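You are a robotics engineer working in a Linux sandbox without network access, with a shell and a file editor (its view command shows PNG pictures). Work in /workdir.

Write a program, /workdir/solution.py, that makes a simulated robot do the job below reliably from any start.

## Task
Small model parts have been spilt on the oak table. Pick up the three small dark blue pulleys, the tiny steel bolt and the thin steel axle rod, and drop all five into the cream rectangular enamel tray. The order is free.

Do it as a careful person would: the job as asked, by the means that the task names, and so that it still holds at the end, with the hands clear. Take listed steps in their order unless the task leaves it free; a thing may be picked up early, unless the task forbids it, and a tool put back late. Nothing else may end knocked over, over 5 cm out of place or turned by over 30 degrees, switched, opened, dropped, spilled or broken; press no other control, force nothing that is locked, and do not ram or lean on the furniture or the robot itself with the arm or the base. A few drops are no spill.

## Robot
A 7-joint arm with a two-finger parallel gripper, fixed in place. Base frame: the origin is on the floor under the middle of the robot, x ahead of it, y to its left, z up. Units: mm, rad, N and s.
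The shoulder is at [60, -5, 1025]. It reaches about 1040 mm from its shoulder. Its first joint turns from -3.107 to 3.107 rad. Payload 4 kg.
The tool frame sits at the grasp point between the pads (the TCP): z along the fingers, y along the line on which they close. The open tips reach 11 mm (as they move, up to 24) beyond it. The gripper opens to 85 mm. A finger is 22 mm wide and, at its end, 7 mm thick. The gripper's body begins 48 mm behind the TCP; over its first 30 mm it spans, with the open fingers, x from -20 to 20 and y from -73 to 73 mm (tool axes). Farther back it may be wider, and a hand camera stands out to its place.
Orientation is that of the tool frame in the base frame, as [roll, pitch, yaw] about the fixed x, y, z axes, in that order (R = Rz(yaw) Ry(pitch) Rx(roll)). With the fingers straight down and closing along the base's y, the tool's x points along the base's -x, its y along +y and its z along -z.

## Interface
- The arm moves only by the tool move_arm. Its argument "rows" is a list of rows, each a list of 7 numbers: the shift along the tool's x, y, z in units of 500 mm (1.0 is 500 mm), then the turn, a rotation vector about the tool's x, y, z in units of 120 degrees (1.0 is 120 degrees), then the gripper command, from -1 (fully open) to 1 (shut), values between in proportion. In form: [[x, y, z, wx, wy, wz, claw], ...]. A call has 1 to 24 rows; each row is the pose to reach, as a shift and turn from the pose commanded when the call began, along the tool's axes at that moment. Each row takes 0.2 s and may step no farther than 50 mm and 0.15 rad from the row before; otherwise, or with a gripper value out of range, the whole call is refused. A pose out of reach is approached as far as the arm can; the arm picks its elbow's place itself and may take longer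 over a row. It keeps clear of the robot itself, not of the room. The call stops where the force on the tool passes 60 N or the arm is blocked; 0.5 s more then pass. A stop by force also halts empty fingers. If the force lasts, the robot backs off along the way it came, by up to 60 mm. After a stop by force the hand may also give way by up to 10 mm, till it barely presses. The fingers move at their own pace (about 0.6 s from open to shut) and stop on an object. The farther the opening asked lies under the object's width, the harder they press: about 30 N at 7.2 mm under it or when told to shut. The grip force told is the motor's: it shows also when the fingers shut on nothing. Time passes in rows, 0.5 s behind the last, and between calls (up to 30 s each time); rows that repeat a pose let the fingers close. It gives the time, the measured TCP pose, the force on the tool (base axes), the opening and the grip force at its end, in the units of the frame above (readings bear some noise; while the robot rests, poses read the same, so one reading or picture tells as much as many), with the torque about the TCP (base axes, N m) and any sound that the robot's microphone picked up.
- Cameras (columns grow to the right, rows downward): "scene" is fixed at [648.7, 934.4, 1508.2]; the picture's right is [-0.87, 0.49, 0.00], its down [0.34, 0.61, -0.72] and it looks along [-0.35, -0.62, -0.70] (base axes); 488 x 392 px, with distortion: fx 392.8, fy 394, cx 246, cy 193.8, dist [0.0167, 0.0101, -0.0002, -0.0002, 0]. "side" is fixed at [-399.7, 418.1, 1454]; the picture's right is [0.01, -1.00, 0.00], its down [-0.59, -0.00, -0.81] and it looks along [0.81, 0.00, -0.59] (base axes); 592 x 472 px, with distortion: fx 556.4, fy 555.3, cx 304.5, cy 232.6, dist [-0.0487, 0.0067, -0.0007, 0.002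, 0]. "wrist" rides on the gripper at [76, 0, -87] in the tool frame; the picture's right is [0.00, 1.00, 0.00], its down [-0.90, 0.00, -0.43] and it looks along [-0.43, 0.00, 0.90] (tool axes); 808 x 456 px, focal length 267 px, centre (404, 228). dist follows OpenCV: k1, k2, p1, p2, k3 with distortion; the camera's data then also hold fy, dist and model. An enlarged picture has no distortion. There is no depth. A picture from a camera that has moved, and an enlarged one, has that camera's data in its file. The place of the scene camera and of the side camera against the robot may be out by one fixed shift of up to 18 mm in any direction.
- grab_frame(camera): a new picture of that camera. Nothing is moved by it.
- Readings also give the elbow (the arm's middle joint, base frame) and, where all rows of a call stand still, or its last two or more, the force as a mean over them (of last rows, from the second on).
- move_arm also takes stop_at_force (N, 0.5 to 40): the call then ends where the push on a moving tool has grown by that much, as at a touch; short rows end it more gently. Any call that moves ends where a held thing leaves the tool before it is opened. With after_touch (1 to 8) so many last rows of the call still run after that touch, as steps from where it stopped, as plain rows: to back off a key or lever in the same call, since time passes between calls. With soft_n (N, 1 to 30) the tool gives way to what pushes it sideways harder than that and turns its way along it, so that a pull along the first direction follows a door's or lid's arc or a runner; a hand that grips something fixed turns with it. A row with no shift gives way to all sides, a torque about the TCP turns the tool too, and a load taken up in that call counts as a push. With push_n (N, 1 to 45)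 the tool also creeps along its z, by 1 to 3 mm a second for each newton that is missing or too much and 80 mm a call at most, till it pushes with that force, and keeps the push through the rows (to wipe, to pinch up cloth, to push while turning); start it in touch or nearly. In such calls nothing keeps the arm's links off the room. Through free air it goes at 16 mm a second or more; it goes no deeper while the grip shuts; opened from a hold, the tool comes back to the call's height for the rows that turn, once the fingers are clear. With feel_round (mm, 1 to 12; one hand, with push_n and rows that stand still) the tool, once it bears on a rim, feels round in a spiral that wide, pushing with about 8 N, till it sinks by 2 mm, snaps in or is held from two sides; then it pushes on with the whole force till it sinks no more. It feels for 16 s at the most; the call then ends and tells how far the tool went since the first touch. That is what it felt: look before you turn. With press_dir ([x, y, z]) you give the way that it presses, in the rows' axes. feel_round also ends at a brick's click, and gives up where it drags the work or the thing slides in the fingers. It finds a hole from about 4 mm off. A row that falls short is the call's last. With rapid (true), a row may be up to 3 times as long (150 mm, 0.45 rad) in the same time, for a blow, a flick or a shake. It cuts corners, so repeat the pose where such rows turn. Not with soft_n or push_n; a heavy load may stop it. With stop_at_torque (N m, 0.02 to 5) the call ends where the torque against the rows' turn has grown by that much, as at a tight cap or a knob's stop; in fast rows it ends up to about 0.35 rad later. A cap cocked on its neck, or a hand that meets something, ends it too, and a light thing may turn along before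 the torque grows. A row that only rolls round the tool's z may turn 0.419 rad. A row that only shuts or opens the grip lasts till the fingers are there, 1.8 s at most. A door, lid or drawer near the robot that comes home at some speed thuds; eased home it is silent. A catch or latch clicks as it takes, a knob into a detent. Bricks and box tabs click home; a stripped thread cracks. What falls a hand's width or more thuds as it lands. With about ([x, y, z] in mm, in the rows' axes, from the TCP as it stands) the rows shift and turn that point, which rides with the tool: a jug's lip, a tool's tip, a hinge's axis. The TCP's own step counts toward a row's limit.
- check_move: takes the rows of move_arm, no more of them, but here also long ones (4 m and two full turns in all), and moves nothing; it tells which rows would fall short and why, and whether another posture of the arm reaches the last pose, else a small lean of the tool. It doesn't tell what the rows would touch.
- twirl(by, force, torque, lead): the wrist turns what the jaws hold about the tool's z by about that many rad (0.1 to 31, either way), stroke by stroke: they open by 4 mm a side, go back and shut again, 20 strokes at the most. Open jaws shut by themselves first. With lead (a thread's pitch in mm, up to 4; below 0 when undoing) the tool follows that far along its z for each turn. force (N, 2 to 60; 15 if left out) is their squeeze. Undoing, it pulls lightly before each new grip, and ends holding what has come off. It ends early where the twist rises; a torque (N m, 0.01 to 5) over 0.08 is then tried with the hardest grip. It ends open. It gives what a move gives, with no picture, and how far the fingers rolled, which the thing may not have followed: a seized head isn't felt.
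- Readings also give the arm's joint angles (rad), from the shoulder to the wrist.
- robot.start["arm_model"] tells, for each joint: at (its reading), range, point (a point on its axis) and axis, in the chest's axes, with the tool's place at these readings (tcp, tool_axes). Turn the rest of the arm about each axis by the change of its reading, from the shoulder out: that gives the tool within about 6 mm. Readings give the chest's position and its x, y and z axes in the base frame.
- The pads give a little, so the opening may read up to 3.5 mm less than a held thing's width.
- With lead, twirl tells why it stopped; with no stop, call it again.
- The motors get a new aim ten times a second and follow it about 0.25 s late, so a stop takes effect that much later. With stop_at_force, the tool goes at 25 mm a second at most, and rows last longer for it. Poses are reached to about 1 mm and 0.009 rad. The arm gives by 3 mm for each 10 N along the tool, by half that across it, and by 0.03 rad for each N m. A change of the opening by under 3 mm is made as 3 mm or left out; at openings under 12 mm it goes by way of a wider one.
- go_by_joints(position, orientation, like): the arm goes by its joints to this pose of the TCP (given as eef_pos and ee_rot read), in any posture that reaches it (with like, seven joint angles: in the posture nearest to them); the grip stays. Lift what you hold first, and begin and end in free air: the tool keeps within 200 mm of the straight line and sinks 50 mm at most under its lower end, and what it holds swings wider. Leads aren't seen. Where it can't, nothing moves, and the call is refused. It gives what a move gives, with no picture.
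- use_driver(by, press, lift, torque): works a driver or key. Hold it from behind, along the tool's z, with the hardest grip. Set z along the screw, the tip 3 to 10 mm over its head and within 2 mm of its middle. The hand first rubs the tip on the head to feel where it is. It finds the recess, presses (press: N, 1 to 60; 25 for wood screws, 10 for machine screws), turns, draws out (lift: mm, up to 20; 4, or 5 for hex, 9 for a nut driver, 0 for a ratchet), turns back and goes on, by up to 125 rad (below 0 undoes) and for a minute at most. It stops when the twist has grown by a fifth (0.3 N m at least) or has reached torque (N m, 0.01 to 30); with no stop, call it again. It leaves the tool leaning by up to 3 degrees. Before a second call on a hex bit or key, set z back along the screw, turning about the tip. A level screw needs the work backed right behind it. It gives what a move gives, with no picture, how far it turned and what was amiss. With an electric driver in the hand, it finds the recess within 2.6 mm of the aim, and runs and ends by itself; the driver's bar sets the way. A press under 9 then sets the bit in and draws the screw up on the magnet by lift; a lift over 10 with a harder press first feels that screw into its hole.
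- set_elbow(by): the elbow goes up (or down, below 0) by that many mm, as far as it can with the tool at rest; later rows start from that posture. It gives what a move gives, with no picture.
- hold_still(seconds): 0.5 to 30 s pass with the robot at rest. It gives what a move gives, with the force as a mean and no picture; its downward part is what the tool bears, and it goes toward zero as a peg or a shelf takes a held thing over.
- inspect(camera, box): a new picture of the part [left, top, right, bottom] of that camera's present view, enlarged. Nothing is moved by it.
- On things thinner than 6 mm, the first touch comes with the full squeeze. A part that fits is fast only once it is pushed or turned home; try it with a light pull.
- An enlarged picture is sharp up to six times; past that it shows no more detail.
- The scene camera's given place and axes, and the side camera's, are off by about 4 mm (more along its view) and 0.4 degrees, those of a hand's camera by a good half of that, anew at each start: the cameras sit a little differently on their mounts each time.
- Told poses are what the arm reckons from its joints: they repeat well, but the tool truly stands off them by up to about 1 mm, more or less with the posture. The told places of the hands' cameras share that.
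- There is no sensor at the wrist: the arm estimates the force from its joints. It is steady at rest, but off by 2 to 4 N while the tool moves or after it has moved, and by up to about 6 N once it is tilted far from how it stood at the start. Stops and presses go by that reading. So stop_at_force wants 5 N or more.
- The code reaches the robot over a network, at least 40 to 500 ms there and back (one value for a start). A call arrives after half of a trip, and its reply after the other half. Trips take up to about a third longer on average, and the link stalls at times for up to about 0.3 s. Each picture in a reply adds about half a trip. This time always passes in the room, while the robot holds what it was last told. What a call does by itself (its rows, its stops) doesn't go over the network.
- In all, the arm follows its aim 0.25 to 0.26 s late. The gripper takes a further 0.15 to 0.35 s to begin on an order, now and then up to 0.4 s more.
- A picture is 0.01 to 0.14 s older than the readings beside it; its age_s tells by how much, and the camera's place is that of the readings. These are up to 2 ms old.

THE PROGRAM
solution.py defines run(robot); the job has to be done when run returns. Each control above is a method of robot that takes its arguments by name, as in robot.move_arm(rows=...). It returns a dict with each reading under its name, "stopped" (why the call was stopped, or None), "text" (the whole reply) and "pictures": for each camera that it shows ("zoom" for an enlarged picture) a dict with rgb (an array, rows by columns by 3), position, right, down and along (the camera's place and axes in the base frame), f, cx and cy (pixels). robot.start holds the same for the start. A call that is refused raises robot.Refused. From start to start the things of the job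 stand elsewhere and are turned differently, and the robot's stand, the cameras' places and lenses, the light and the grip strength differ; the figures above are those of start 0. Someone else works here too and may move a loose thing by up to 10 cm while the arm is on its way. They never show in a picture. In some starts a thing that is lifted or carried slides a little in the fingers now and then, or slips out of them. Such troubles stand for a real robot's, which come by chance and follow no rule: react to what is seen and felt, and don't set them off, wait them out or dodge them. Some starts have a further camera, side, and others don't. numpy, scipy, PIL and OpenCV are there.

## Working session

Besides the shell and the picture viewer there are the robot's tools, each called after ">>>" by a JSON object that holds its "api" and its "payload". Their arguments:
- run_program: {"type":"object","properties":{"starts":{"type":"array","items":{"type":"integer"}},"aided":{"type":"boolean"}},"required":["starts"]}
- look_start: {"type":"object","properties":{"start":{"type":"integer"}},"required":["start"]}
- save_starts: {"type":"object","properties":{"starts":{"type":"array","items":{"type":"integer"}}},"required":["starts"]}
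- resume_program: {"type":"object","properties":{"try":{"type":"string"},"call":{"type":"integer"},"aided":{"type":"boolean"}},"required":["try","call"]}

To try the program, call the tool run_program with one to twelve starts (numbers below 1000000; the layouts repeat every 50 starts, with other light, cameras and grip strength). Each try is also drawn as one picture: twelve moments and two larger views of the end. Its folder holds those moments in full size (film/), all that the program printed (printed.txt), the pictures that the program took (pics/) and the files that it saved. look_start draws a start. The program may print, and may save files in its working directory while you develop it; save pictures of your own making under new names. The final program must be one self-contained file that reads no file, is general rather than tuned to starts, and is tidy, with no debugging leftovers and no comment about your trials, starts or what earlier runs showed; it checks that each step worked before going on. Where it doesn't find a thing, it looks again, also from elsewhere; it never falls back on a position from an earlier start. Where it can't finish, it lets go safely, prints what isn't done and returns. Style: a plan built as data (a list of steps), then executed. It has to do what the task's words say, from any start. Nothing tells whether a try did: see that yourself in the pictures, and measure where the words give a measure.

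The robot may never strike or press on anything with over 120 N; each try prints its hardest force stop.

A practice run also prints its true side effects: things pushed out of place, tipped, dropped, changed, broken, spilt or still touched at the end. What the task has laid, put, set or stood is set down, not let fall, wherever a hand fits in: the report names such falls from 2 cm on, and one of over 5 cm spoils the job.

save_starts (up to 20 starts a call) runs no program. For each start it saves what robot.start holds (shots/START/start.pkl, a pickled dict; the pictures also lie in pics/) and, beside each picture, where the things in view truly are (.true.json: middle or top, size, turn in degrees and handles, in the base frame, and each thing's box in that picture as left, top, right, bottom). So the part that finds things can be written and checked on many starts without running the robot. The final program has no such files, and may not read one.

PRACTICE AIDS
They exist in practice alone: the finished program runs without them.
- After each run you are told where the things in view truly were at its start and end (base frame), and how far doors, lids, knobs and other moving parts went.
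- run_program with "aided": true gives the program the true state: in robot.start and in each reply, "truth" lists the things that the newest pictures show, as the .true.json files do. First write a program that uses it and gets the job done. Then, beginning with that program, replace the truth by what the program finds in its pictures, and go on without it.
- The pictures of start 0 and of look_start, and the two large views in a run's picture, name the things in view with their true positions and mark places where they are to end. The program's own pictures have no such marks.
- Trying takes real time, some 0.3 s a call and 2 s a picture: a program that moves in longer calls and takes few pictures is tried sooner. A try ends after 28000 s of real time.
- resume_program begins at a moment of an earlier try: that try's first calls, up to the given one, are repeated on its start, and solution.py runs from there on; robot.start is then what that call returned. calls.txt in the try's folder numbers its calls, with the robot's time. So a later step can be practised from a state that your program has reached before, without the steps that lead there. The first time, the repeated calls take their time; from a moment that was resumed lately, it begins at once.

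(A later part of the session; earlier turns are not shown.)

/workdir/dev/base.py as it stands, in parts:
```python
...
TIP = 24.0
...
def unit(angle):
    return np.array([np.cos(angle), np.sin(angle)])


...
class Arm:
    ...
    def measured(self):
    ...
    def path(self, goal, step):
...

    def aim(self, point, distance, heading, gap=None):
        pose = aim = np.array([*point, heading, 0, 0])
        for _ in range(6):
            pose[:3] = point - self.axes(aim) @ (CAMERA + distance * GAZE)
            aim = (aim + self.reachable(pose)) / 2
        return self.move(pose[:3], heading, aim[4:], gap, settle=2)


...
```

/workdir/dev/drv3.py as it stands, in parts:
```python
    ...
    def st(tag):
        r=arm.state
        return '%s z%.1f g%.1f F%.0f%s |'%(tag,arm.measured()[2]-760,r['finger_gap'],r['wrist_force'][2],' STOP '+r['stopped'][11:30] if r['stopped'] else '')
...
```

```bash
cd /workdir; cat dev/drv3.py; ls runs; ls runs/009_start4 | head -20
```

```text
import json
def run(robot):
    arm=Arm(robot); log=[]; known={}; calls=[0]
    def note(r,tag):
        p=list(r['pictures'].values())[0]
        log.append(dict(tag=tag,truth=[t for t in r['truth'] if any(k in t['name'] for k in ('pulley','bolt','axle','tray'))],pos=p['position'].tolist(),cx=p['cx'],cy=p['cy'],gap=arm.state['finger_gap']))
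        json.dump(dict(log=log,table=known.get('table')),open('log.json','w'))
        for nm in set(t['name'] for t in r['truth']): known[nm]=[t for t in r['truth'] if t['name']==nm]
        return p
    def st(tag):
        r=arm.state
        return '%s z%.1f g%.1f F%.0f%s |'%(tag,arm.measured()[2]-760,r['finger_gap'],r['wrist_force'][2],' STOP '+r['stopped'][11:30] if r['stopped'] else '')
    def look(c,h,tag,wide=False,gap=None):
        arm.aim([*c,TZ],450 if wide else 235,h,gap)
        for box in ([[279,0,529,141],[279,105,529,246]] if wide else [[230,34,578,230]]):
            note(robot.inspect(camera='wrist',box=box),tag); log[-1]['centre']=list(map(float,c))
    p=robot.start['pictures']['wrist']
    ray=np.median(rays(p,oak_mask(p)),axis=0)
    b=arm.bearing(p['position']+400*ray)
    pics=[]
    for r in (470,550):
        arm.move([*(arm.shoulder[:2]+r*unit(b)),arm.shoulder[2]+50],b,np.radians(20)*unit(b),settle=2)
        pics.append(note(robot.grab_frame(camera='wrist'),'overview'))
    TZ,ang,edge,q=measure_table(*pics); known['table']=[float(x) for x in (TZ,ang,edge)]
    print('bearing %.0f table %.1f %.2f %.0f q %.2f'%(np.degrees(b),TZ,np.degrees(ang),edge,q))
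    V,U=unit(ang),unit(ang-np.pi/2)
    for u in (-480,-160,160,480):
        c=V*(edge+165)+U*(u+arm.shoulder[:2]@U)
        look(c,ang,'tile',True)
    TZ=760
    tray=known['enamel parts tray'][0]
    todo=[('pulley',t) for t in known['small blue pulley']]+[('bolt',t) for t in known.get('small steel bolt',[])]+[('axle',known['medium steel axle'][0])]
    slots=[(-45,-12),(-15,-12),(15,-12),(45,-12),(0,24)]
    for (kind,t),slot in zip(todo,slots):
      for attempt in range(3):
        c=np.array(t['centre'][:2]); b=arm.bearing(c)
        gap=dict(axle=18,pulley=42,bolt=24)[kind]
        h=nearest_turn(np.radians(t['yaw']+90),b,np.pi) if kind=='axle' else b
        arm.move([*arm.pose[:2],max(arm.pose[2],TZ+90)],settle=0)
        look(c,h,'close_'+kind,gap=gap)
        t=min(known[t['name']],key=lambda x:np.linalg.norm(np.array(x['centre'][:2])-c)); out='%s moved %.0f tilt %s '%(kind,np.linalg.norm(c-t['centre'][:2]),t['tilt']); c=np.array(t['centre'][:2])
        b=arm.bearing(c); off=0
        if kind=='axle':
            h=nearest_turn(np.radians(t['yaw']+90),b,np.pi)
            if np.linalg.norm(c-arm.shoulder[:2])>725: off=-22
        p=c+off*unit(h)
        side=unit(nearest_turn(h+np.pi/2,b,np.pi))
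        tilt=arm.least_tilt([*p,TZ+15],np.radians(3)*side*(off!=0),unit(h))
        out+='tilt %.1f '%np.degrees(np.linalg.norm(tilt))
        arm.move([*p,TZ+16],h,tilt)
        arm.move([*p,TZ-6],step=2,settle=0,stop_at_force=6); out+=st('touch')
        arm.move(arm.pose[:3]+[0,0,dict(axle=-1,bolt=0,pulley=2.5)[kind]],settle=0)
        arm.move(gap=0,settle=3); out+=st('closed')
        arm.move([*p,TZ+38],step=10); out+=st('lifted')
        ok=arm.state['finger_gap']>2
        if ok:
            tc=np.array(tray['centre'][:2]); ta=np.radians(tray['yaw']); bt=arm.bearing(tc)
            ht=nearest_turn(ta,bt,np.pi)
            arm.move([*tc,TZ+38],ht,(0,0),step=30); out+=st('carried')
            ok=arm.state['finger_gap']>2
        if ok:
            note(robot.grab_frame(camera='wrist'),'carry_'+kind)
            tray=known['enamel parts tray'][0]; out+=' tray moved %.0f '%np.linalg.norm(tc-tray['centre'][:2]); tc=np.array(tray['centre'][:2]); ta=np.radians(tray['yaw']); ht=nearest_turn(ta,bt,np.pi)
            p=tc+slot[0]*unit(ta)+slot[1]*unit(ta+np.pi/2)+off*unit(ht)
            arm.move([*p,TZ+38],ht)
            arm.move([*p,TZ+9],step=5,stop_at_force=7); out+=st('lowered')
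            arm.move(gap=max(13,arm.state['finger_gap']+9),settle=3)
            arm.move([*p,TZ+60],settle=0)
            hv=nearest_turn(ta+np.pi/2,bt,np.pi)
            look(tc,hv,'tray_'+kind)
        else:
            arm.move([*arm.pose[:2],TZ+90],gap=gap,settle=0); c=arm.pose[:2].copy()
            look(c,arm.bearing(c),'lost_'+kind,True)
            t=min(known[t['name']],key=lambda x:np.linalg.norm(np.array(x['centre'][:2])-c)); out+=' now %s, %.0f from hand'%(t['centre'],np.linalg.norm(c-t['centre'][:2]))
            d=np.array(t['centre'][:2])-tray['centre'][:2]; ta=np.radians(tray['yaw'])
            ok=t['centre'][2]<700 or (abs(d@unit(ta))<72 and abs(d@unit(ta+np.pi/2))<47)
        if 'g0.0' in out or 'moved 0 tilt' not in out or 'tray moved 0' not in out: print(out)
        if ok: break
    json.dump(dict(log=log,table=known.get('table')),open('log.json','w'))
003_start0
004_start2
005_start0
006_start0
007_start0
008_start1
008_start3
009_start10
009_start15
009_start19
009_start4
009_start5
009_start9
calls.txt
film
film.png
log.json
pics
printed.txt
solution.py
```

```bash
cd /workdir; cat runs/009_start4/calls.txt | cut -c1-260 | head -60; cat runs/009_start4/printed.txt | cut -c1-400; python3 -c "
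import pickle
for s in (0,4,5,27,29):
    d=pickle.load(open(f'shots/{s}/start.pkl','rb'))
    print(s,d['eef_pos'],d['ee_rot'],d['joint angles'],d['elbow'],d['chest position'])
d=pickle.load(open(f'shots/4/start.pkl','rb'))
print(d['arm_model']); print(d['text'])
"
```

```text
1 5.3 s move_arm
2 5.7 s grab_frame
3 7.7 s move_arm
4 8.1 s grab_frame
5 11.8 s move_arm
6 12.2 s inspect
7 12.8 s inspect
8 14.2 s move_arm
9 14.6 s inspect
10 15.3 s inspect
11 16.9 s move_arm
12 17.3 s inspect
13 17.9 s inspect
14 22.6 s move_arm
15 23.0 s inspect
16 23.6 s inspect
17 24.9 s move_arm
18 28.3 s move_arm
19 28.7 s inspect
20 31.0 s move_arm
21 32.3 s move_arm
22 33.5 s move_arm
23 35.8 s move_arm
24 37.2 s move_arm
25 38.7 s move_arm
26 40.5 s move_arm
27 40.9 s inspect
28 41.6 s inspect
29 42.9 s move_arm
30 44.1 s move_arm
31 44.5 s inspect
32 45.8 s move_arm
33 48.1 s move_arm
34 49.3 s move_arm
35 51.6 s move_arm
36 52.7 s move_arm
37 54.3 s move_arm
38 56.2 s move_arm
39 56.5 s inspect
40 57.2 s inspect
41 58.5 s move_arm
42 59.6 s move_arm
43 60.0 s inspect
44 61.4 s move_arm
45 63.6 s move_arm
46 64.7 s move_arm
47 67.0 s move_arm
48 68.2 s move_arm
49 70.0 s move_arm
50 71.9 s move_arm
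51 72.3 s inspect
52 72.9 s inspect
53 74.2 s move_arm
54 77.6 s move_arm
55 78.0 s inspect
56 79.5 s move_arm
57 82.1 s move_arm
58 83.2 s move_arm
59 85.4 s move_arm
60 86.5 s move_arm
bearing 28 table 762.9 45.00 480 q 0.97
pulley moved 0 tilt 0 tilt 0.0 touch z198.2 g42.3 F-1 |closed z201.3 g0.0 F-0 |lifted z194.7 g0.0 F-2 | now [395.0, 476.0, 765.0], 213 from hand
pulley moved 0 tilt 0 tilt 0.0 touch z211.6 g42.3 F-1 |closed z213.7 g0.0 F1 |lifted z212.2 g0.0 F1 | now [395.0, 476.0, 765.0], 201 from hand
pulley moved 0 tilt 0 tilt 0.0 touch z237.6 g42.1 F-2 |closed z239.7 g0.0 F1 |lifted z238.9 g0.0 F-0 | now [395.0, 476.0, 765.0], 198 from hand
pulley moved 0 tilt 0 tilt 9.5 touch z97.2 g41.6 F0 |closed z100.2 g0.0 F1 |lifted z97.8 g0.0 F-0 | now [828.0, 133.0, 765.0], 62 from hand
pulley moved 0 tilt 0 tilt 9.5 touch z84.1 g41.6 F-2 |closed z86.7 g0.0 F-2 |lifted z82.7 g0.0 F1 | now [828.0, 133.0, 765.0], 33 from hand
pulley moved 0 tilt 0 tilt 9.5 touch z87.3 g42.1 F2 |closed z90.1 g0.0 F0 |lifted z86.7 g0.0 F0 | now [828.0, 133.0, 765.0], 31 from hand
pulley moved 0 tilt 0 tilt 0.0 touch z208.2 g41.6 F2 |closed z209.9 g0.0 F-0 |lifted z208.9 g0.0 F1 | now [395.0, 476.0, 765.0], 200 from hand
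pulley moved 0 tilt 0 tilt 0.0 touch z217.2 g41.6 F2 |closed z219.5 g0.0 F2 |lifted z218.6 g0.0 F0 | now [395.0, 476.0, 765.0], 196 from hand
pulley moved 0 tilt 0 tilt 0.0 touch z233.5 g42.3 F-0 |closed z235.5 g0.0 F0 |lifted z234.5 g0.0 F-1 | now [395.0, 476.0, 765.0], 192 from hand
bolt moved 0 tilt 0 tilt 0.0 touch z111.3 g23.7 F1 |closed z111.6 g0.0 F1 |lifted z107.9 g0.0 F-2 | now [751.0, 195.0, 764.0], 53 from hand
bolt moved 0 tilt 0 tilt 0.0 touch z133.9 g23.9 F-2 |closed z134.1 g0.0 F-2 |lifted z125.2 g0.0 F-0 | now [751.0, 195.0, 764.0], 45 from hand
bolt moved 0 tilt 0 tilt 0.0 touch z129.5 g23.9 F-0 |closed z129.4 g0.0 F-0 |lifted z121.6 g0.0 F0 | now [751.0, 195.0, 764.0], 39 from hand
0 [425.6, 173.9, 1034.4] [3.141, 0.0, -3.141] [-0.04, 0.312, -0.648, 1.593, 0.194, 1.302, 2.506] [186.2, -12.0, 1426.1] [0.0, -0.1, 1024.9]
4 [456.8, -52.0, 1065.5] [3.142, 0.002, 3.14] [2.086, -0.756, 1.403, 1.573, 0.749, 1.682, 2.501] [209.1, -241.9, 1335.0] [-0.0, -0.0, 1024.8]
5 [456.2, -63.7, 1055.9] [3.14, 0.0, -3.14] [2.065, -0.796, 1.381, 1.593, 0.784, 1.689, 2.498] [210.0, -256.0, 1323.9] [-0.0, 0.1, 1024.9]
27 [427.2, -70.4, 1102.8] [-3.141, 0.0, 3.142] [0.295, 0.15, 0.585, 1.534, -0.082, 1.484, -2.85] [125.0, 13.2, 1440.0] [0.1, 0.2, 1024.7]
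29 [507.6, -56.6, 1065.5] [3.141, 0.0, -3.141] [0.248, 0.361, 0.557, 1.395, -0.19, 1.44, -2.836] [208.9, 31.1, 1416.9] [0.0, 0.0, 1024.8]
{'at': [2.08567, -0.75538, 1.40377, 1.57289, 0.74944, 1.68285, 2.50158], 'range': [[-3.05433, 3.05433], [-2.19911, 2.19911], [-3.05433, 3.05433], [0.03491, 2.53073], [-3.05433, 3.05433], [-2.04204, 2.04204], [-3.05433, 3.05433]], 'point': [[60.0, 0.0, -128.4], [64.7, 2.6, 0.0], [141.2, -119.8, 153.2], [209.1, -241.8, 310.6], [372.2, -115.0, 338.4], [456.7, -52.1, 350.3], [456.8, -52.0, 182.8]], 'axis': [[0.0, 0.0, 1.0], [-0.8704, -0.4924, 0.0], [-0.3376, 0.5967, -0.728], [-0.4982, 0.5429, 0.6761], [-0.7979, -0.5921, -0.1125], [-0.5958, 0.8031, -0.0012], [-0.0013, 0.0005, 1.0]], 'slides': [False, False, False, False, False, False, False], 'tcp': [457.0, -52.1, 40.8], 'tool_axes': [[-1.0, 0.0018, -0.0013], [0.0018, 1.0, -0.0005], [0.0013, -0.0005, -1.0]]}
time_s: 0.0
eef_pos: [456.8, -52.0, 1065.5]
ee_rot: [3.142, 0.002, 3.14]
wrist_force: [0.0, 0.0, 0.0]
torque: [0.0, 0.0, 0.0]
finger_gap: 85.1
grasp_force: 0.1
joint angles: [2.086, -0.756, 1.403, 1.573, 0.749, 1.682, 2.501]
elbow: [209.1, -241.9, 1335.0]
chest position: [-0.0, -0.0, 1024.8]
chest axes: [[1.0, 0.0004, 0.0], [-0.0004, 1.0, 0.0], [0.0, 0.0, 1.0]]
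```

View /workdir/runs/009_start4/film.png

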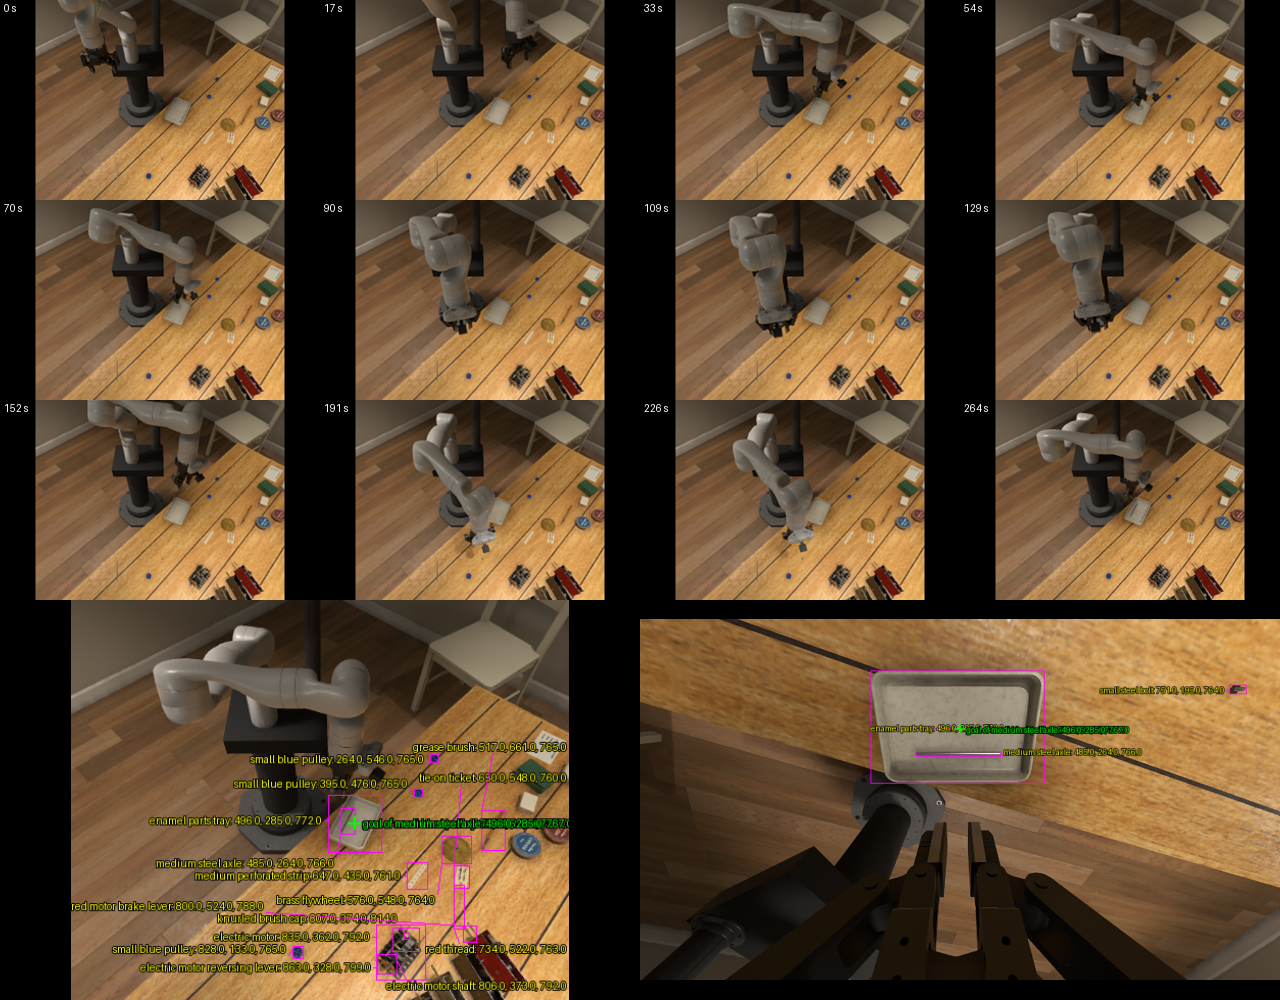

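```bash
cd /workdir; python3 -c "
import pickle,numpy as np
for s in range(30):
    d=pickle.load(open(f'shots/{s}/start.pkl','rb'))
    print(s,np.round(d['eef_pos']).tolist(),np.round(d['joint angles'],2).tolist(),np.round(d['elbow']).tolist(), list(d['pictures']))
"; cat ls_starts.py; cat mont.py
```

```text
0 [426.0, 174.0, 1034.0] [-0.04, 0.31, -0.65, 1.59, 0.19, 1.3, 2.51] [186.0, -12.0, 1426.0] ['scene', 'wrist', 'side']
1 [288.0, 378.0, 1023.0] [1.01, 0.34, -0.01, 1.52, 0.0, 1.28, 2.12] [139.0, 116.0, 1422.0] ['scene', 'wrist', 'side']
2 [487.0, 10.0, 1042.0] [-0.68, 0.51, -1.12, 1.5, 0.46, 1.42, 2.68] [210.0, -133.0, 1395.0] ['scene', 'wrist', 'side']
3 [504.0, 69.0, 1031.0] [-0.52, 0.6, -1.15, 1.45, 0.55, 1.44, 2.5] [257.0, -122.0, 1376.0] ['scene', 'wrist', 'side']
4 [457.0, -52.0, 1066.0] [2.09, -0.76, 1.4, 1.57, 0.75, 1.68, 2.5] [209.0, -242.0, 1335.0] ['scene', 'wrist', 'side']
5 [456.0, -64.0, 1056.0] [2.06, -0.8, 1.38, 1.59, 0.78, 1.69, 2.5] [210.0, -256.0, 1324.0] ['scene', 'wrist', 'side']
6 [160.0, 426.0, 1067.0] [1.35, 0.31, 0.01, 1.42, -0.0, 1.41, 1.81] [94.0, 123.0, 1426.0] ['scene', 'wrist', 'side']
7 [191.0, 418.0, 1057.0] [1.25, 0.31, -0.01, 1.44, 0.0, 1.38, 1.87] [105.0, 122.0, 1425.0] ['scene', 'wrist', 'side']
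8 [285.0, 334.0, 1010.0] [0.95, 0.26, -0.04, 1.67, 0.01, 1.21, 2.16] [128.0, 86.0, 1431.0] ['scene', 'wrist', 'side']
9 [73.0, 454.0, 1067.0] [1.52, 0.35, -0.04, 1.36, 0.02, 1.43, 1.59] [73.0, 142.0, 1421.0] ['scene', 'wrist', 'side']
10 [452.0, 83.0, 1078.0] [-0.57, 0.42, -1.16, 1.48, 0.39, 1.49, 2.55] [195.0, -97.0, 1411.0] ['scene', 'wrist', 'side']
11 [500.0, 142.0, 1014.0] [-0.2, 0.52, -0.82, 1.45, 0.38, 1.34, 2.5] [258.0, -47.0, 1393.0] ['scene', 'wrist', 'side']
12 [58.0, 372.0, 1070.0] [1.57, 0.15, -0.0, 1.62, 0.0, 1.37, 1.57] [65.0, 63.0, 1441.0] ['scene', 'wrist', 'side']
13 [430.0, 285.0, 1008.0] [0.47, 0.43, -0.28, 1.46, 0.12, 1.27, 2.38] [217.0, 72.0, 1409.0] ['scene', 'wrist', 'side']
14 [186.0, 326.0, 1103.0] [1.19, 0.09, -0.0, 1.58, 0.0, 1.47, 1.94] [79.0, 33.0, 1444.0] ['scene', 'wrist', 'side']
15 [66.0, 455.0, 1022.0] [1.52, 0.37, -0.04, 1.48, 0.02, 1.3, 1.57] [72.0, 153.0, 1417.0] ['scene', 'wrist', 'side']
16 [398.0, 179.0, 1062.0] [0.0, 0.23, -0.61, 1.59, 0.13, 1.36, 2.52] [152.0, -6.0, 1435.0] ['scene', 'wrist', 'side']
17 [314.0, 325.0, 1002.0] [0.9, 0.29, -0.0, 1.66, 0.0, 1.19, 2.24] [139.0, 91.0, 1428.0] ['scene', 'wrist', 'side']
18 [494.0, 100.0, 1036.0] [-0.44, 0.57, -1.13, 1.45, 0.51, 1.44, 2.45] [256.0, -103.0, 1382.0] ['scene', 'wrist', 'side']
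19 [207.0, 411.0, 1066.0] [1.2, 0.3, -0.04, 1.43, 0.01, 1.41, 1.91] [111.0, 116.0, 1426.0] ['scene', 'wrist', 'side']
20 [326.0, 326.0, 1072.0] [0.86, 0.26, -0.02, 1.46, 0.0, 1.41, 2.25] [135.0, 80.0, 1431.0] ['scene', 'wrist', 'side']
21 [349.0, 298.0, 1068.0] [0.76, 0.26, -0.05, 1.49, 0.01, 1.4, 2.33] [140.0, 69.0, 1432.0] ['scene', 'wrist', 'side']
22 [386.0, 248.0, 1003.0] [0.39, 0.31, -0.33, 1.65, 0.1, 1.2, 2.39] [178.0, 43.0, 1426.0] ['scene', 'wrist', 'side']
23 [114.0, 422.0, 1030.0] [1.43, 0.3, -0.02, 1.55, 0.0, 1.29, 1.7] [83.0, 122.0, 1427.0] ['scene', 'wrist', 'side']
24 [213.0, 408.0, 1007.0] [1.18, 0.34, -0.04, 1.58, 0.01, 1.23, 1.92] [118.0, 127.0, 1422.0] ['scene', 'wrist', 'side']
25 [86.0, 452.0, 1035.0] [1.47, 0.36, -0.05, 1.45, 0.02, 1.33, 1.61] [80.0, 146.0, 1419.0] ['scene', 'wrist', 'side']
26 [405.0, 218.0, 1075.0] [0.11, 0.29, -0.61, 1.48, 0.17, 1.42, 2.42] [176.0, 6.0, 1429.0] ['scene', 'wrist', 'side']
27 [427.0, -70.0, 1103.0] [0.3, 0.15, 0.58, 1.53, -0.08, 1.48, -2.85] [125.0, 13.0, 1440.0] ['scene', 'wrist', 'side']
28 [309.0, 334.0, 1092.0] [0.9, 0.25, -0.04, 1.42, 0.01, 1.47, 2.21] [129.0, 78.0, 1433.0] ['scene', 'wrist', 'side']
29 [508.0, -57.0, 1066.0] [0.25, 0.36, 0.56, 1.4, -0.19, 1.44, -2.84] [209.0, 31.0, 1417.0] ['scene', 'wrist', 'side']
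import pickle,json,glob,sys,os
for i in sorted(int(x) for x in os.listdir('shots')):
    s=pickle.load(open(f'shots/{i}/start.pkl','rb'))
    th={}
    for f in glob.glob(f'shots/{i}/pics/*.true.json'):
        for t in json.load(open(f))['things']:
            k=(t['name'],tuple(t['centre']))
            th.setdefault(k,[t,[]])
            if 'box' in t: th[k][1].append(f.split('_')[-1][:2])
    print(i,s['eef_pos'],s['ee_rot'],s['chest position'],{c:(p['rgb'].shape[:2],round(p['f']),list(p['position'].round().astype(int).tolist())) for c,p in s['pictures'].items()})
    for k in sorted(th):
        t,c=th[k]; print('    ',t['name'],t['centre'],t.get('size'),t.get('yaw'),t.get('tilt'),c)
import sys
from PIL import Image
out,n=sys.argv[1],int(sys.argv[2])
ims=[Image.open(f).convert('RGB') for f in sys.argv[3:]]
w=max(i.size[0] for i in ims);h=max(i.size[1] for i in ims)
M=Image.new('RGB',(w*n,h*((len(ims)+n-1)//n)))
for k,im in enumerate(ims): M.paste(im,((k%n)*w,(k//n)*h))
M.save(out)
```

```bash
cd /workdir; python3 - <<'E'
b=open('dev/base.py').read()
b=b.replace('''    def aim(self''','''    def unwind(self, tip, tilt):
        bearing = self.bearing(tip)
        pose = np.array([*tip, bearing, *tilt])
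        axes = self.axes(pose)
        self.state = self.robot.go_by_joints(position=(pose[:3] - TIP * axes[:, 2]).tolist(),
                                             orientation=Rotation.from_matrix(axes).as_euler("xyz").tolist(),
                                             like=[bearing, 0.2, 0, 1.5, 0, 1.1, 0])
        self.heading = bearing
        self.pose = self.measured()

    def aim(self''')
open('dev/base.py','w').write(b)
d=open('dev/drv3.py').read()
d=d.replace('''    pics=[]
''','''    pics=[]
    arm.unwind([*(arm.shoulder[:2]+470*unit(b)),arm.shoulder[2]+50],np.radians(20)*unit(b))
    print(arm.state['time_s'],np.round(arm.state['joint angles'],2),arm.pose.round(2),arm.state['stopped'])
''')
d=d.replace("    json.dump(dict(log=log,table=known.get('table')),open('log.json','w'))\n","    json.dump(dict(log=log,table=known.get('table')),open('log.json','w'))\n")
d=d.replace("out+=st('touch')","out+=st('touch'); J.append(np.round(arm.state['joint angles'],1).tolist())").replace("calls=[0]","J=[]")
d+="    print(J)\n"
open('dev/drv3.py','w').write(d)
E
cat dev/base.py dev/drv3.py > solution.py
```

```text
(no output)
```

>>> {"api": "run_program", "payload": {"starts": [4,5,27,11], "aided": true}}

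```text
start 4: the program ran to its end; ended at 188 s after 97 calls; force stops 0; side effects: none; picture: runs/010_start4/film.png
truly, at the start (base frame, mm): small blue pulley middle [395.0, 476.0, 765.0], turned 66.0 degrees; enamel parts tray middle [496.0, 285.0, 772.0], turned 153.0 degrees; small blue pulley middle [828.0, 133.0, 765.0], turned 160.0 degrees; small blue pulley middle [264.0, 546.0, 765.0], turned 79.0 degrees; medium steel axle middle [801.0, -13.0, 762.0], turned 97.0 degrees
truly, at the end (base frame, mm): small blue pulley middle [542.0, 276.0, 769.0], turned -12.0 degrees; enamel parts tray middle [496.0, 285.0, 772.0], turned 153.0 degrees; small blue pulley middle [514.0, 289.0, 769.0], turned 129.0 degrees; small blue pulley middle [487.0, 303.0, 769.0], turned 0.0 degrees; small steel bolt middle [463.0, 316.0, 768.0], turned 70.0 degrees; medium steel axle middle [486.0, 263.0, 766.0], turned 63.0 degrees; medium perforated strip middle [647.0, 435.0, 761.0], turned -41.0 degrees; brass flywheel middle [576.0, 548.0, 764.0], turned -45.0 degrees; knurled brush cap middle [807.0, 374.0, 814.0], turned -45.0 degrees; electric motor shaft middle [806.0, 373.0, 792.0], turned to 0.0 degrees (shut 0.0, open 360.0); tie-on ticket middle [650.0, 548.0, 760.0], turned 160.0 degrees; electric motor middle [835.0, 362.0, 792.0], turned -45.0 degrees; red thread middle [734.0, 522.0, 763.0]; electric motor reversing lever middle [863.0, 328.0, 799.0], turned to 0.0 degrees (shut 0.0, open 28.0); red motor brake lever middle [800.0, 524.0, 788.0], turned to -0.0 degrees (shut 0.0, open 14.0); grease brush middle [517.0, 661.0, 765.0], turned -37.0 degrees
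truly, parts that move: electric motor shaft turns from 0 (shut) to 360 (open) degrees: 0 at the start, 0 to 0 on the way, 0 at the end; electric motor reversing lever turns from 0 (shut) to 28 (open) degrees: 0 at the start, 0 to 0 on the way, 0 at the end; nickel motor reversing lever turns from 0 (shut) to 24 (open) degrees: -0 at the start, -0 to -0 on the way, -0 at the end; red motor reversing lever turns from 0 (shut) to 16 (open) degrees: -0 at the start, -0 to -0 on the way, -0 at the end; brown motor brake lever turns from 0 (shut) to 20 (open) degrees: -0 at the start, -0 to -0 on the way, -0 at the end; red motor brake lever turns from 0 (shut) to 14 (open) degrees: -0 at the start, -0 to -0 on the way, -0 at the end; nickel motor brake lever turns from 0 (shut) to 20 (open) degrees: -0 at the start, -0 to -0 on the way, -0 at the end; smooth black clockwork motor drive shaft turns from 0 (shut) to 360 (open) degrees: 0 at the start, 0 to 0 on the way, 0 at the end
8.2 [ 0.37  0.11 -0.13  1.64  0.02  1.04 -0.01] [4.74540e+02 2.21760e+02 1.07476e+03 4.90000e-01 3.10000e-01 1.70000e-01] None
bearing 28 table 761.1 45.00 480 q 0.97
[[0.8, 0.9, -0.3, 1.3, 0.3, 0.9, -0.2], [0.2, 1.4, -0.1, 0.3, 0.1, 1.3, -0.0], [1.0, 1.0, -0.4, 1.3, 0.4, 1.0, -0.3], [0.2, 1.3, -0.2, 0.4, 0.1, 1.4, -0.0], [-0.0, 1.3, -0.1, 0.4, 0.1, 1.4, 0.1]]

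start 5: the program ran to its end; ended at 196 s after 123 calls; force stops 0; side effects: none; picture: runs/010_start5/film.png
truly, at the start (base frame, mm): small blue pulley middle [339.0, 420.0, 765.0], turned -146.0 degrees; enamel parts tray middle [503.0, 321.0, 772.0], turned 125.0 degrees; small blue pulley middle [832.0, 128.0, 765.0], turned 38.0 degrees; small blue pulley middle [111.0, 605.0, 765.0], turned 78.0 degrees; medium steel axle middle [762.0, -22.0, 762.0], turned -98.0 degrees
truly, at the end (base frame, mm): small blue pulley middle [537.0, 291.0, 769.0], turned -78.0 degrees; enamel parts tray middle [503.0, 321.0, 772.0], turned 125.0 degrees; small blue pulley middle [518.0, 316.0, 769.0], turned 149.0 degrees; small blue pulley middle [503.0, 341.0, 769.0], turned 148.0 degrees; small steel bolt middle [486.0, 364.0, 768.0], turned -7.0 degrees; medium steel axle middle [482.0, 308.0, 766.0], turned -145.0 degrees; medium perforated strip middle [647.0, 435.0, 761.0], turned -41.0 degrees; brass flywheel middle [576.0, 548.0, 764.0], turned -45.0 degrees; tie-on ticket middle [650.0, 548.0, 760.0], turned 160.0 degrees; knurled brush cap middle [807.0, 374.0, 814.0], turned -45.0 degrees; electric motor shaft middle [806.0, 373.0, 792.0], turned to 0.0 degrees (shut 0.0, open 360.0); red thread middle [734.0, 522.0, 763.0]; electric motor middle [835.0, 362.0, 792.0], turned -45.0 degrees; grease brush middle [517.0, 661.0, 765.0], turned -37.0 degrees; electric motor reversing lever middle [863.0, 328.0, 799.0], turned to 0.0 degrees (shut 0.0, open 28.0); red motor brake lever middle [800.0, 524.0, 788.0], turned to -0.0 degrees (shut 0.0, open 14.0)
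truly, parts that move: electric motor shaft turns from 0 (shut) to 360 (open) degrees: 0 at the start, 0 to 0 on the way, 0 at the end; electric motor reversing lever turns from 0 (shut) to 28 (open) degrees: 0 at the start, 0 to 0 on the way, 0 at the end; nickel motor reversing lever turns from 0 (shut) to 24 (open) degrees: -0 at the start, -0 to -0 on the way, -0 at the end; red motor reversing lever turns from 0 (shut) to 16 (open) degrees: -0 at the start, -0 to -0 on the way, -0 at the end; brown motor brake lever turns from 0 (shut) to 20 (open) degrees: -0 at the start, -0 to -0 on the way, -0 at the end; red motor brake lever turns from 0 (shut) to 14 (open) degrees: -0 at the start, -0 to -0 on the way, -0 at the end; nickel motor brake lever turns from 0 (shut) to 20 (open) degrees: -0 at the start, -0 to -0 on the way, -0 at the end; smooth black clockwork motor drive shaft turns from 0 (shut) to 360 (open) degrees: 0 at the start, 0 to 0 on the way, 0 at the end
8.1 [ 0.45  0.11 -0.03  1.63  0.    1.05  0.  ] [4.76550e+02 2.18140e+02 1.07495e+03 4.80000e-01 3.10000e-01 1.60000e-01] None
bearing 28 table 761.8 45.50 480 q 0.95
pulley moved 0 tilt 0 tilt 0.0 touch z-0.7 g42.4 F2 STOP row 10: the force o |closed z1.3 g23.7 F0 |lifted z38.3 g23.7 F-0 |carried z38.7 g0.0 F0 STOP row 12: the held th | now [320.0, 451.0, 765.0], 53 from hand
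axle moved 0 tilt 0 tilt 0.0 touch z1.7 g18.1 F2 STOP row 12: the force o |closed z1.4 g4.1 F3 |lifted z37.7 g4.1 F-0 |carried z37.6 g0.0 F-1 STOP row 6: the held thi | now [702.0, 57.0, 762.0], 47 from hand
[[0.8, 0.8, -0.3, 1.6, 0.3, 0.8, -0.3], [0.1, 1.4, -0.1, 0.3, 0.1, 1.3, -0.0], [1.3, 1.0, -0.4, 1.2, 0.4, 1.0, -0.2], [0.9, 0.8, -0.3, 1.6, 0.3, 0.8, -0.3], [0.5, 1.2, -0.2, 0.6, 0.2, 1.3, -0.1], [-0.0, 1.2, -0.0, 0.6, 0.0, 1.3, -0.1], [0.0, 1.0, -0.1, 1.0, 0.1, 1.1, 0.2]]

start 27: the program ran to its end; ended at 168 s after 97 calls; force stops 0; side effects: none; picture: runs/010_start27/film.png
truly, at the start (base frame, mm): small blue pulley middle [366.0, 298.0, 765.0], turned -91.0 degrees; enamel parts tray middle [472.0, 345.0, 772.0], turned 127.0 degrees; small blue pulley middle [549.0, 120.0, 765.0], turned 10.0 degrees; small blue pulley middle [307.0, 345.0, 765.0], turned 109.0 degrees; medium steel axle middle [683.0, 184.0, 762.0], turned -26.0 degrees
truly, at the end (base frame, mm): small blue pulley middle [510.0, 316.0, 769.0], turned -8.0 degrees; enamel parts tray middle [472.0, 345.0, 772.0], turned 127.0 degrees; small blue pulley middle [491.0, 341.0, 769.0], turned 121.0 degrees; small blue pulley middle [473.0, 364.0, 769.0], turned -176.0 degrees; small steel bolt middle [453.0, 387.0, 768.0], turned -36.0 degrees; medium steel axle middle [454.0, 331.0, 766.0], turned 37.0 degrees; medium perforated strip middle [576.0, 435.0, 761.0], turned -41.0 degrees; brass flywheel middle [506.0, 548.0, 764.0], turned -45.0 degrees; tie-on ticket middle [579.0, 548.0, 760.0], turned 160.0 degrees; knurled brush cap middle [737.0, 373.0, 814.0], turned -45.0 degrees; electric motor shaft middle [736.0, 372.0, 792.0], turned to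 0.0 degrees (shut 0.0, open 360.0); red thread middle [664.0, 521.0, 763.0]; electric motor middle [765.0, 362.0, 792.0], turned -45.0 degrees; electric motor reversing lever middle [792.0, 328.0, 799.0], turned to 0.0 degrees (shut 0.0, open 28.0); grease brush middle [447.0, 661.0, 765.0], turned -37.0 degrees; red motor brake lever middle [729.0, 524.0, 788.0], turned to -0.0 degrees (shut 0.0, open 14.0)
truly, parts that move: electric motor shaft turns from 0 (shut) to 360 (open) degrees: 0 at the start, 0 to 0 on the way, 0 at the end; electric motor reversing lever turns from 0 (shut) to 28 (open) degrees: 0 at the start, 0 to 0 on the way, 0 at the end; nickel motor reversing lever turns from 0 (shut) to 24 (open) degrees: -0 at the start, -0 to -0 on the way, -0 at the end; nickel motor brake lever turns from 0 (shut) to 20 (open) degrees: -0 at the start, -0 to -0 on the way, -0 at the end; brown motor brake lever turns from 0 (shut) to 20 (open) degrees: -0 at the start, -0 to -0 on the way, -0 at the end; red motor reversing lever turns from 0 (shut) to 16 (open) degrees: -0 at the start, -0 to -0 on the way, -0 at the end; brown motor reversing lever turns from 0 (shut) to -24 (open) degrees: 0 at the start, 0 to 0 on the way, 0 at the end; red motor brake lever turns from 0 (shut) to 14 (open) degrees: -0 at the start, -0 to -0 on the way, -0 at the end
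9.0 [ 0.33  0.11 -0.12  1.63  0.01  1.04 -0.01] [4.85770e+02 1.99760e+02 1.07467e+03 4.40000e-01 3.20000e-01 1.50000e-01] None
bearing 25 table 761.6 44.80 432 q 0.97
[[0.6, 0.7, -0.3, 1.9, 0.3, 0.6, -0.3], [0.1, 0.8, -0.2, 1.6, 0.2, 0.7, -0.2], [0.7, 0.7, -0.4, 1.9, 0.4, 0.6, -0.4], [-0.1, 0.9, -0.2, 1.2, 0.2, 1.0, -0.1], [0.1, 1.1, -0.4, 0.9, 0.4, 1.2, 0.6]]

start 11: the program ran to its end; ended at 170 s after 109 calls; force stops 0; side effects: none; picture: runs/010_start11/film.png
truly, at the start (base frame, mm): small blue pulley middle [185.0, 581.0, 765.0], turned -86.0 degrees; enamel parts tray middle [487.0, 367.0, 772.0], turned -42.0 degrees; small blue pulley middle [597.0, 199.0, 765.0], turned -75.0 degrees; small blue pulley middle [313.0, 449.0, 765.0], turned -168.0 degrees; medium steel axle middle [656.0, 51.0, 762.0], turned -155.0 degrees; medium perforated strip middle [611.0, 470.0, 761.0], turned -41.0 degrees; knurled brush cap middle [772.0, 409.0, 814.0], turned -45.0 degrees; electric motor shaft middle [771.0, 408.0, 792.0], turned to 0.0 degrees (shut 0.0, open 360.0)
truly, at the end (base frame, mm): small blue pulley middle [446.0, 388.0, 769.0], turned 160.0 degrees; enamel parts tray middle [487.0, 367.0, 772.0], turned -42.0 degrees; small blue pulley middle [468.0, 368.0, 769.0], turned -140.0 degrees; small blue pulley middle [490.0, 349.0, 769.0], turned 100.0 degrees; small steel bolt middle [512.0, 327.0, 768.0], turned 170.0 degrees; medium steel axle middle [503.0, 385.0, 766.0], turned -132.0 degrees; medium perforated strip middle [611.0, 470.0, 761.0], turned -41.0 degrees; brass flywheel middle [541.0, 584.0, 764.0], turned -45.0 degrees; tie-on ticket middle [614.0, 584.0, 760.0], turned 160.0 degrees;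 knurled brush cap middle [772.0, 409.0, 814.0], turned -45.0 degrees; electric motor shaft middle [771.0, 408.0, 792.0], turned to 0.0 degrees (shut 0.0, open 360.0); red thread middle [699.0, 557.0, 763.0]; electric motor middle [800.0, 397.0, 792.0], turned -45.0 degrees; grease brush middle [482.0, 697.0, 765.0], turned -37.0 degrees; red motor brake lever middle [764.0, 560.0, 788.0], turned to -0.0 degrees (shut 0.0, open 14.0); brown motor brake lever middle [805.0, 518.0, 808.0], turned to -0.0 degrees (shut 0.0, open 20.0)
truly, parts that move: electric motor shaft turns from 0 (shut) to 360 (open) degrees: 0 at the start, 0 to 0 on the way, 0 at the end; electric motor reversing lever turns from 0 (shut) to 28 (open) degrees: 0 at the start, 0 to 0 on the way, 0 at the end; nickel motor reversing lever turns from 0 (shut) to 24 (open) degrees: -0 at the start, -0 to -0 on the way, -0 at the end; nickel motor brake lever turns from 0 (shut) to 20 (open) degrees: -0 at the start, -0 to -0 on the way, -0 at the end; brown motor brake lever turns from 0 (shut) to 20 (open) degrees: -0 at the start, -0 to -0 on the way, -0 at the end; red motor reversing lever turns from 0 (shut) to 16 (open) degrees: -0 at the start, -0 to -0 on the way, -0 at the end; brown motor reversing lever turns from 0 (shut) to -24 (open) degrees: 0 at the start, 0 to 0 on the way, 0 at the end; red motor brake lever turns from 0 (shut) to 14 (open) degrees: -0 at the start, -0 to -0 on the way, -0 at the end
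8.0 [ 0.58  0.11 -0.08  1.63  0.02  1.05 -0.01] [4.34560e+02 2.83060e+02 1.07453e+03 6.50000e-01 2.80000e-01 2.10000e-01] None
bearing 37 table 762.0 45.00 480 q 0.97
pulley moved 0 tilt 0 tilt 0.0 touch z-1.9 g41.6 F1 STOP row 11: the force o |closed z0.9 g0.0 F-0 |lifted z38.1 g0.0 F-2 | now [357.0, 406.0, 765.0], 61 from hand
[[1.2, 1.0, -0.3, 1.2, 0.3, 1.0, -0.2], [0.3, 0.9, -0.1, 1.3, 0.1, 0.9, -0.0], [0.9, 0.8, -0.2, 1.6, 0.2, 0.8, -0.2], [0.8, 0.8, -0.2, 1.6, 0.2, 0.7, -0.2], [0.4, 1.0, -0.0, 1.0, 0.0, 1.1, -0.0], [0.2, 0.9, 0.3, 1.2, -0.3, 1.0, -1.0]]
```

```bash
cd /workdir; cat > dev/data.py <<'E'
import json,glob,numpy as np,os
from PIL import Image
def load(run):
    L=json.load(open(f'runs/{run}/log.json'))
    fs=sorted(f for f in glob.glob(f'runs/{run}/pics/*.png') if ('wrist' in f or 'zoom' in f) and not os.path.basename(f).startswith('000'))
    out=[]
    for e,f in zip(L['log'],fs):
        j=json.load(open(f[:-4]+'.json'))
        out.append(dict(e,file=f,meta=j,run=run))
    return out,L['table']
def pic(e):
    j=e['meta']
    p={k:np.array(j[k],float) for k in ('position','right','down','along')}
    p.update(f=j['f'],cx=j['cx'],cy=j['cy'],rgb=np.array(Image.open(e['file']).convert('RGB')))
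    return p
E
cat runs/010_start4/pics/$(ls runs/010_start4/pics | grep zoom.json | head -1); ls runs/010_start4/pics | head -30; python3 -c "
import sys; sys.path.insert(0,'dev')
from data import *
E,t=load('010_start4'); print(t)
for e in E: print(e['tag'],e['file'][-14:],np.round(e['pos']),e['meta']['position'],e['meta']['f'])
print(E[3]['truth'])
"
```

```text
{"position": [175.3, 712.2, 1207.4], "right": [0.7087, -0.6943, -0.1257], "down": [-0.6461, -0.7101, 0.2801], "along": [-0.2837, -0.1172, -0.9517], "f": 863.7, "cx": 404.0, "cy": 736.9, "age_s": 0.116}000_scene.json
000_scene.png
000_side.json
000_side.png
000_wrist.json
000_wrist.png
004_wrist.json
004_wrist.png
006_wrist.json
006_wrist.png
009_zoom.json
009_zoom.png
010_zoom.json
010_zoom.png
012_zoom.json
012_zoom.png
013_zoom.json
013_zoom.png
016_zoom.json
016_zoom.png
017_zoom.json
017_zoom.png
020_zoom.json
020_zoom.png
021_zoom.json
021_zoom.png
025_zoom.json
025_zoom.png
034_wrist.json
034_wrist.png
[761.0999999999999, 0.7853981633974484, 480.0]
overview /004_wrist.png [ 504.  240. 1205.] [504.4, 239.8, 1205.1] 267.2
overview /006_wrist.png [ 574.  277. 1205.] [574.1, 277.1, 1205.0] 267.2
tile s/009_zoom.png [ 175.  712. 1207.] [175.3, 712.2, 1207.4] 863.7
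tile s/010_zoom.png [ 175.  712. 1208.] [175.4, 712.1, 1207.6] 863.7
tile s/012_zoom.png [ 412.  577. 1208.] [411.9, 577.0, 1207.9] 863.7
tile s/013_zoom.png [ 412.  577. 1208.] [411.9, 577.0, 1207.9] 863.7
tile s/016_zoom.png [ 638.  351. 1207.] [638.2, 351.2, 1207.4] 863.7
tile s/017_zoom.png [ 638.  351. 1208.] [638.2, 351.2, 1207.5] 863.7
tile s/020_zoom.png [ 773.  116. 1207.] [773.0, 116.5, 1206.6] 863.7
tile s/021_zoom.png [ 773.  116. 1207.] [772.9, 116.5, 1206.8] 863.7
close_pulley s/025_zoom.png [412. 499. 992.] [412.2, 499.4, 991.6] 620.5
carry_pulley /034_wrist.png [565. 252. 910.] [564.7, 251.9, 909.7] 267.2
tray_pulley s/042_zoom.png [510. 310. 994.] [509.9, 309.5, 993.8] 620.5
close_pulley s/046_zoom.png [843. 137. 993.] [843.1, 137.3, 993.3] 620.5
carry_pulley /056_wrist.png [565. 252. 907.] [565.0, 251.9, 906.7] 267.2
tray_pulley s/064_zoom.png [510. 310. 993.] [509.8, 310.1, 993.2] 620.5
close_pulley s/067_zoom.png [275. 573. 993.] [274.9, 573.0, 993.4] 620.5
carry_pulley /077_wrist.png [564. 251. 907.] [564.0, 250.7, 907.2] 267.2
tray_pulley s/084_zoom.png [510. 310. 993.] [510.2, 309.8, 993.0] 620.5
close_bolt s/088_zoom.png [778. 203. 994.] [778.1, 202.6, 993.7] 620.5
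carry_bolt /097_wrist.png [565. 251. 908.] [565.4, 251.4, 908.1] 267.2
tray_bolt s/104_zoom.png [510. 310. 993.] [509.7, 310.3, 993.0] 620.5
close_axle s/108_zoom.png [830. -10. 992.] [830.0, -9.7, 991.7] 620.5
carry_axle /116_wrist.png [565. 252. 908.] [564.9, 252.2, 908.5] 267.2
tray_axle s/123_zoom.png [510. 310. 994.] [510.5, 309.9, 993.6] 620.5
[{'name': 'small blue pulley', 'centre': [395.0, 476.0, 765.0], 'size': [24.0, 24.0, 10.0], 'yaw': 66.0, 'tilt': 0, 'foot_top_z': [760.0, 770.0]}, {'name': 'enamel parts tray', 'centre': [496.0, 285.0, 772.0], 'size': [150.0, 100.0, 25.0], 'yaw': 153.0, 'tilt': 0, 'foot_top_z': [760.0, 785.0]}, {'name': 'small blue pulley', 'centre': [828.0, 133.0, 765.0], 'size': [24.0, 24.0, 10.0], 'yaw': 160.0, 'tilt': 0, 'foot_top_z': [760.0, 770.0]}, {'name': 'small blue pulley', 'centre': [264.0, 546.0, 765.0], 'size': [24.0, 24.0, 10.0], 'yaw': 79.0, 'tilt': 0, 'foot_top_z': [760.0, 770.0]}, {'name': 'medium steel axle', 'centre': [801.0, -13.0, 762.0], 'size': [4.0, 90.0, 4.0], 'yaw': 97.0, 'tilt': 0, 'foot_top_z': [760.0, 764.0]}]
```

```bash
cd /workdir; python3 mont.py v/a.png 2 $(ls runs/010_start27/pics/*zoom.png | head -8)
```

```text
(no output)
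```

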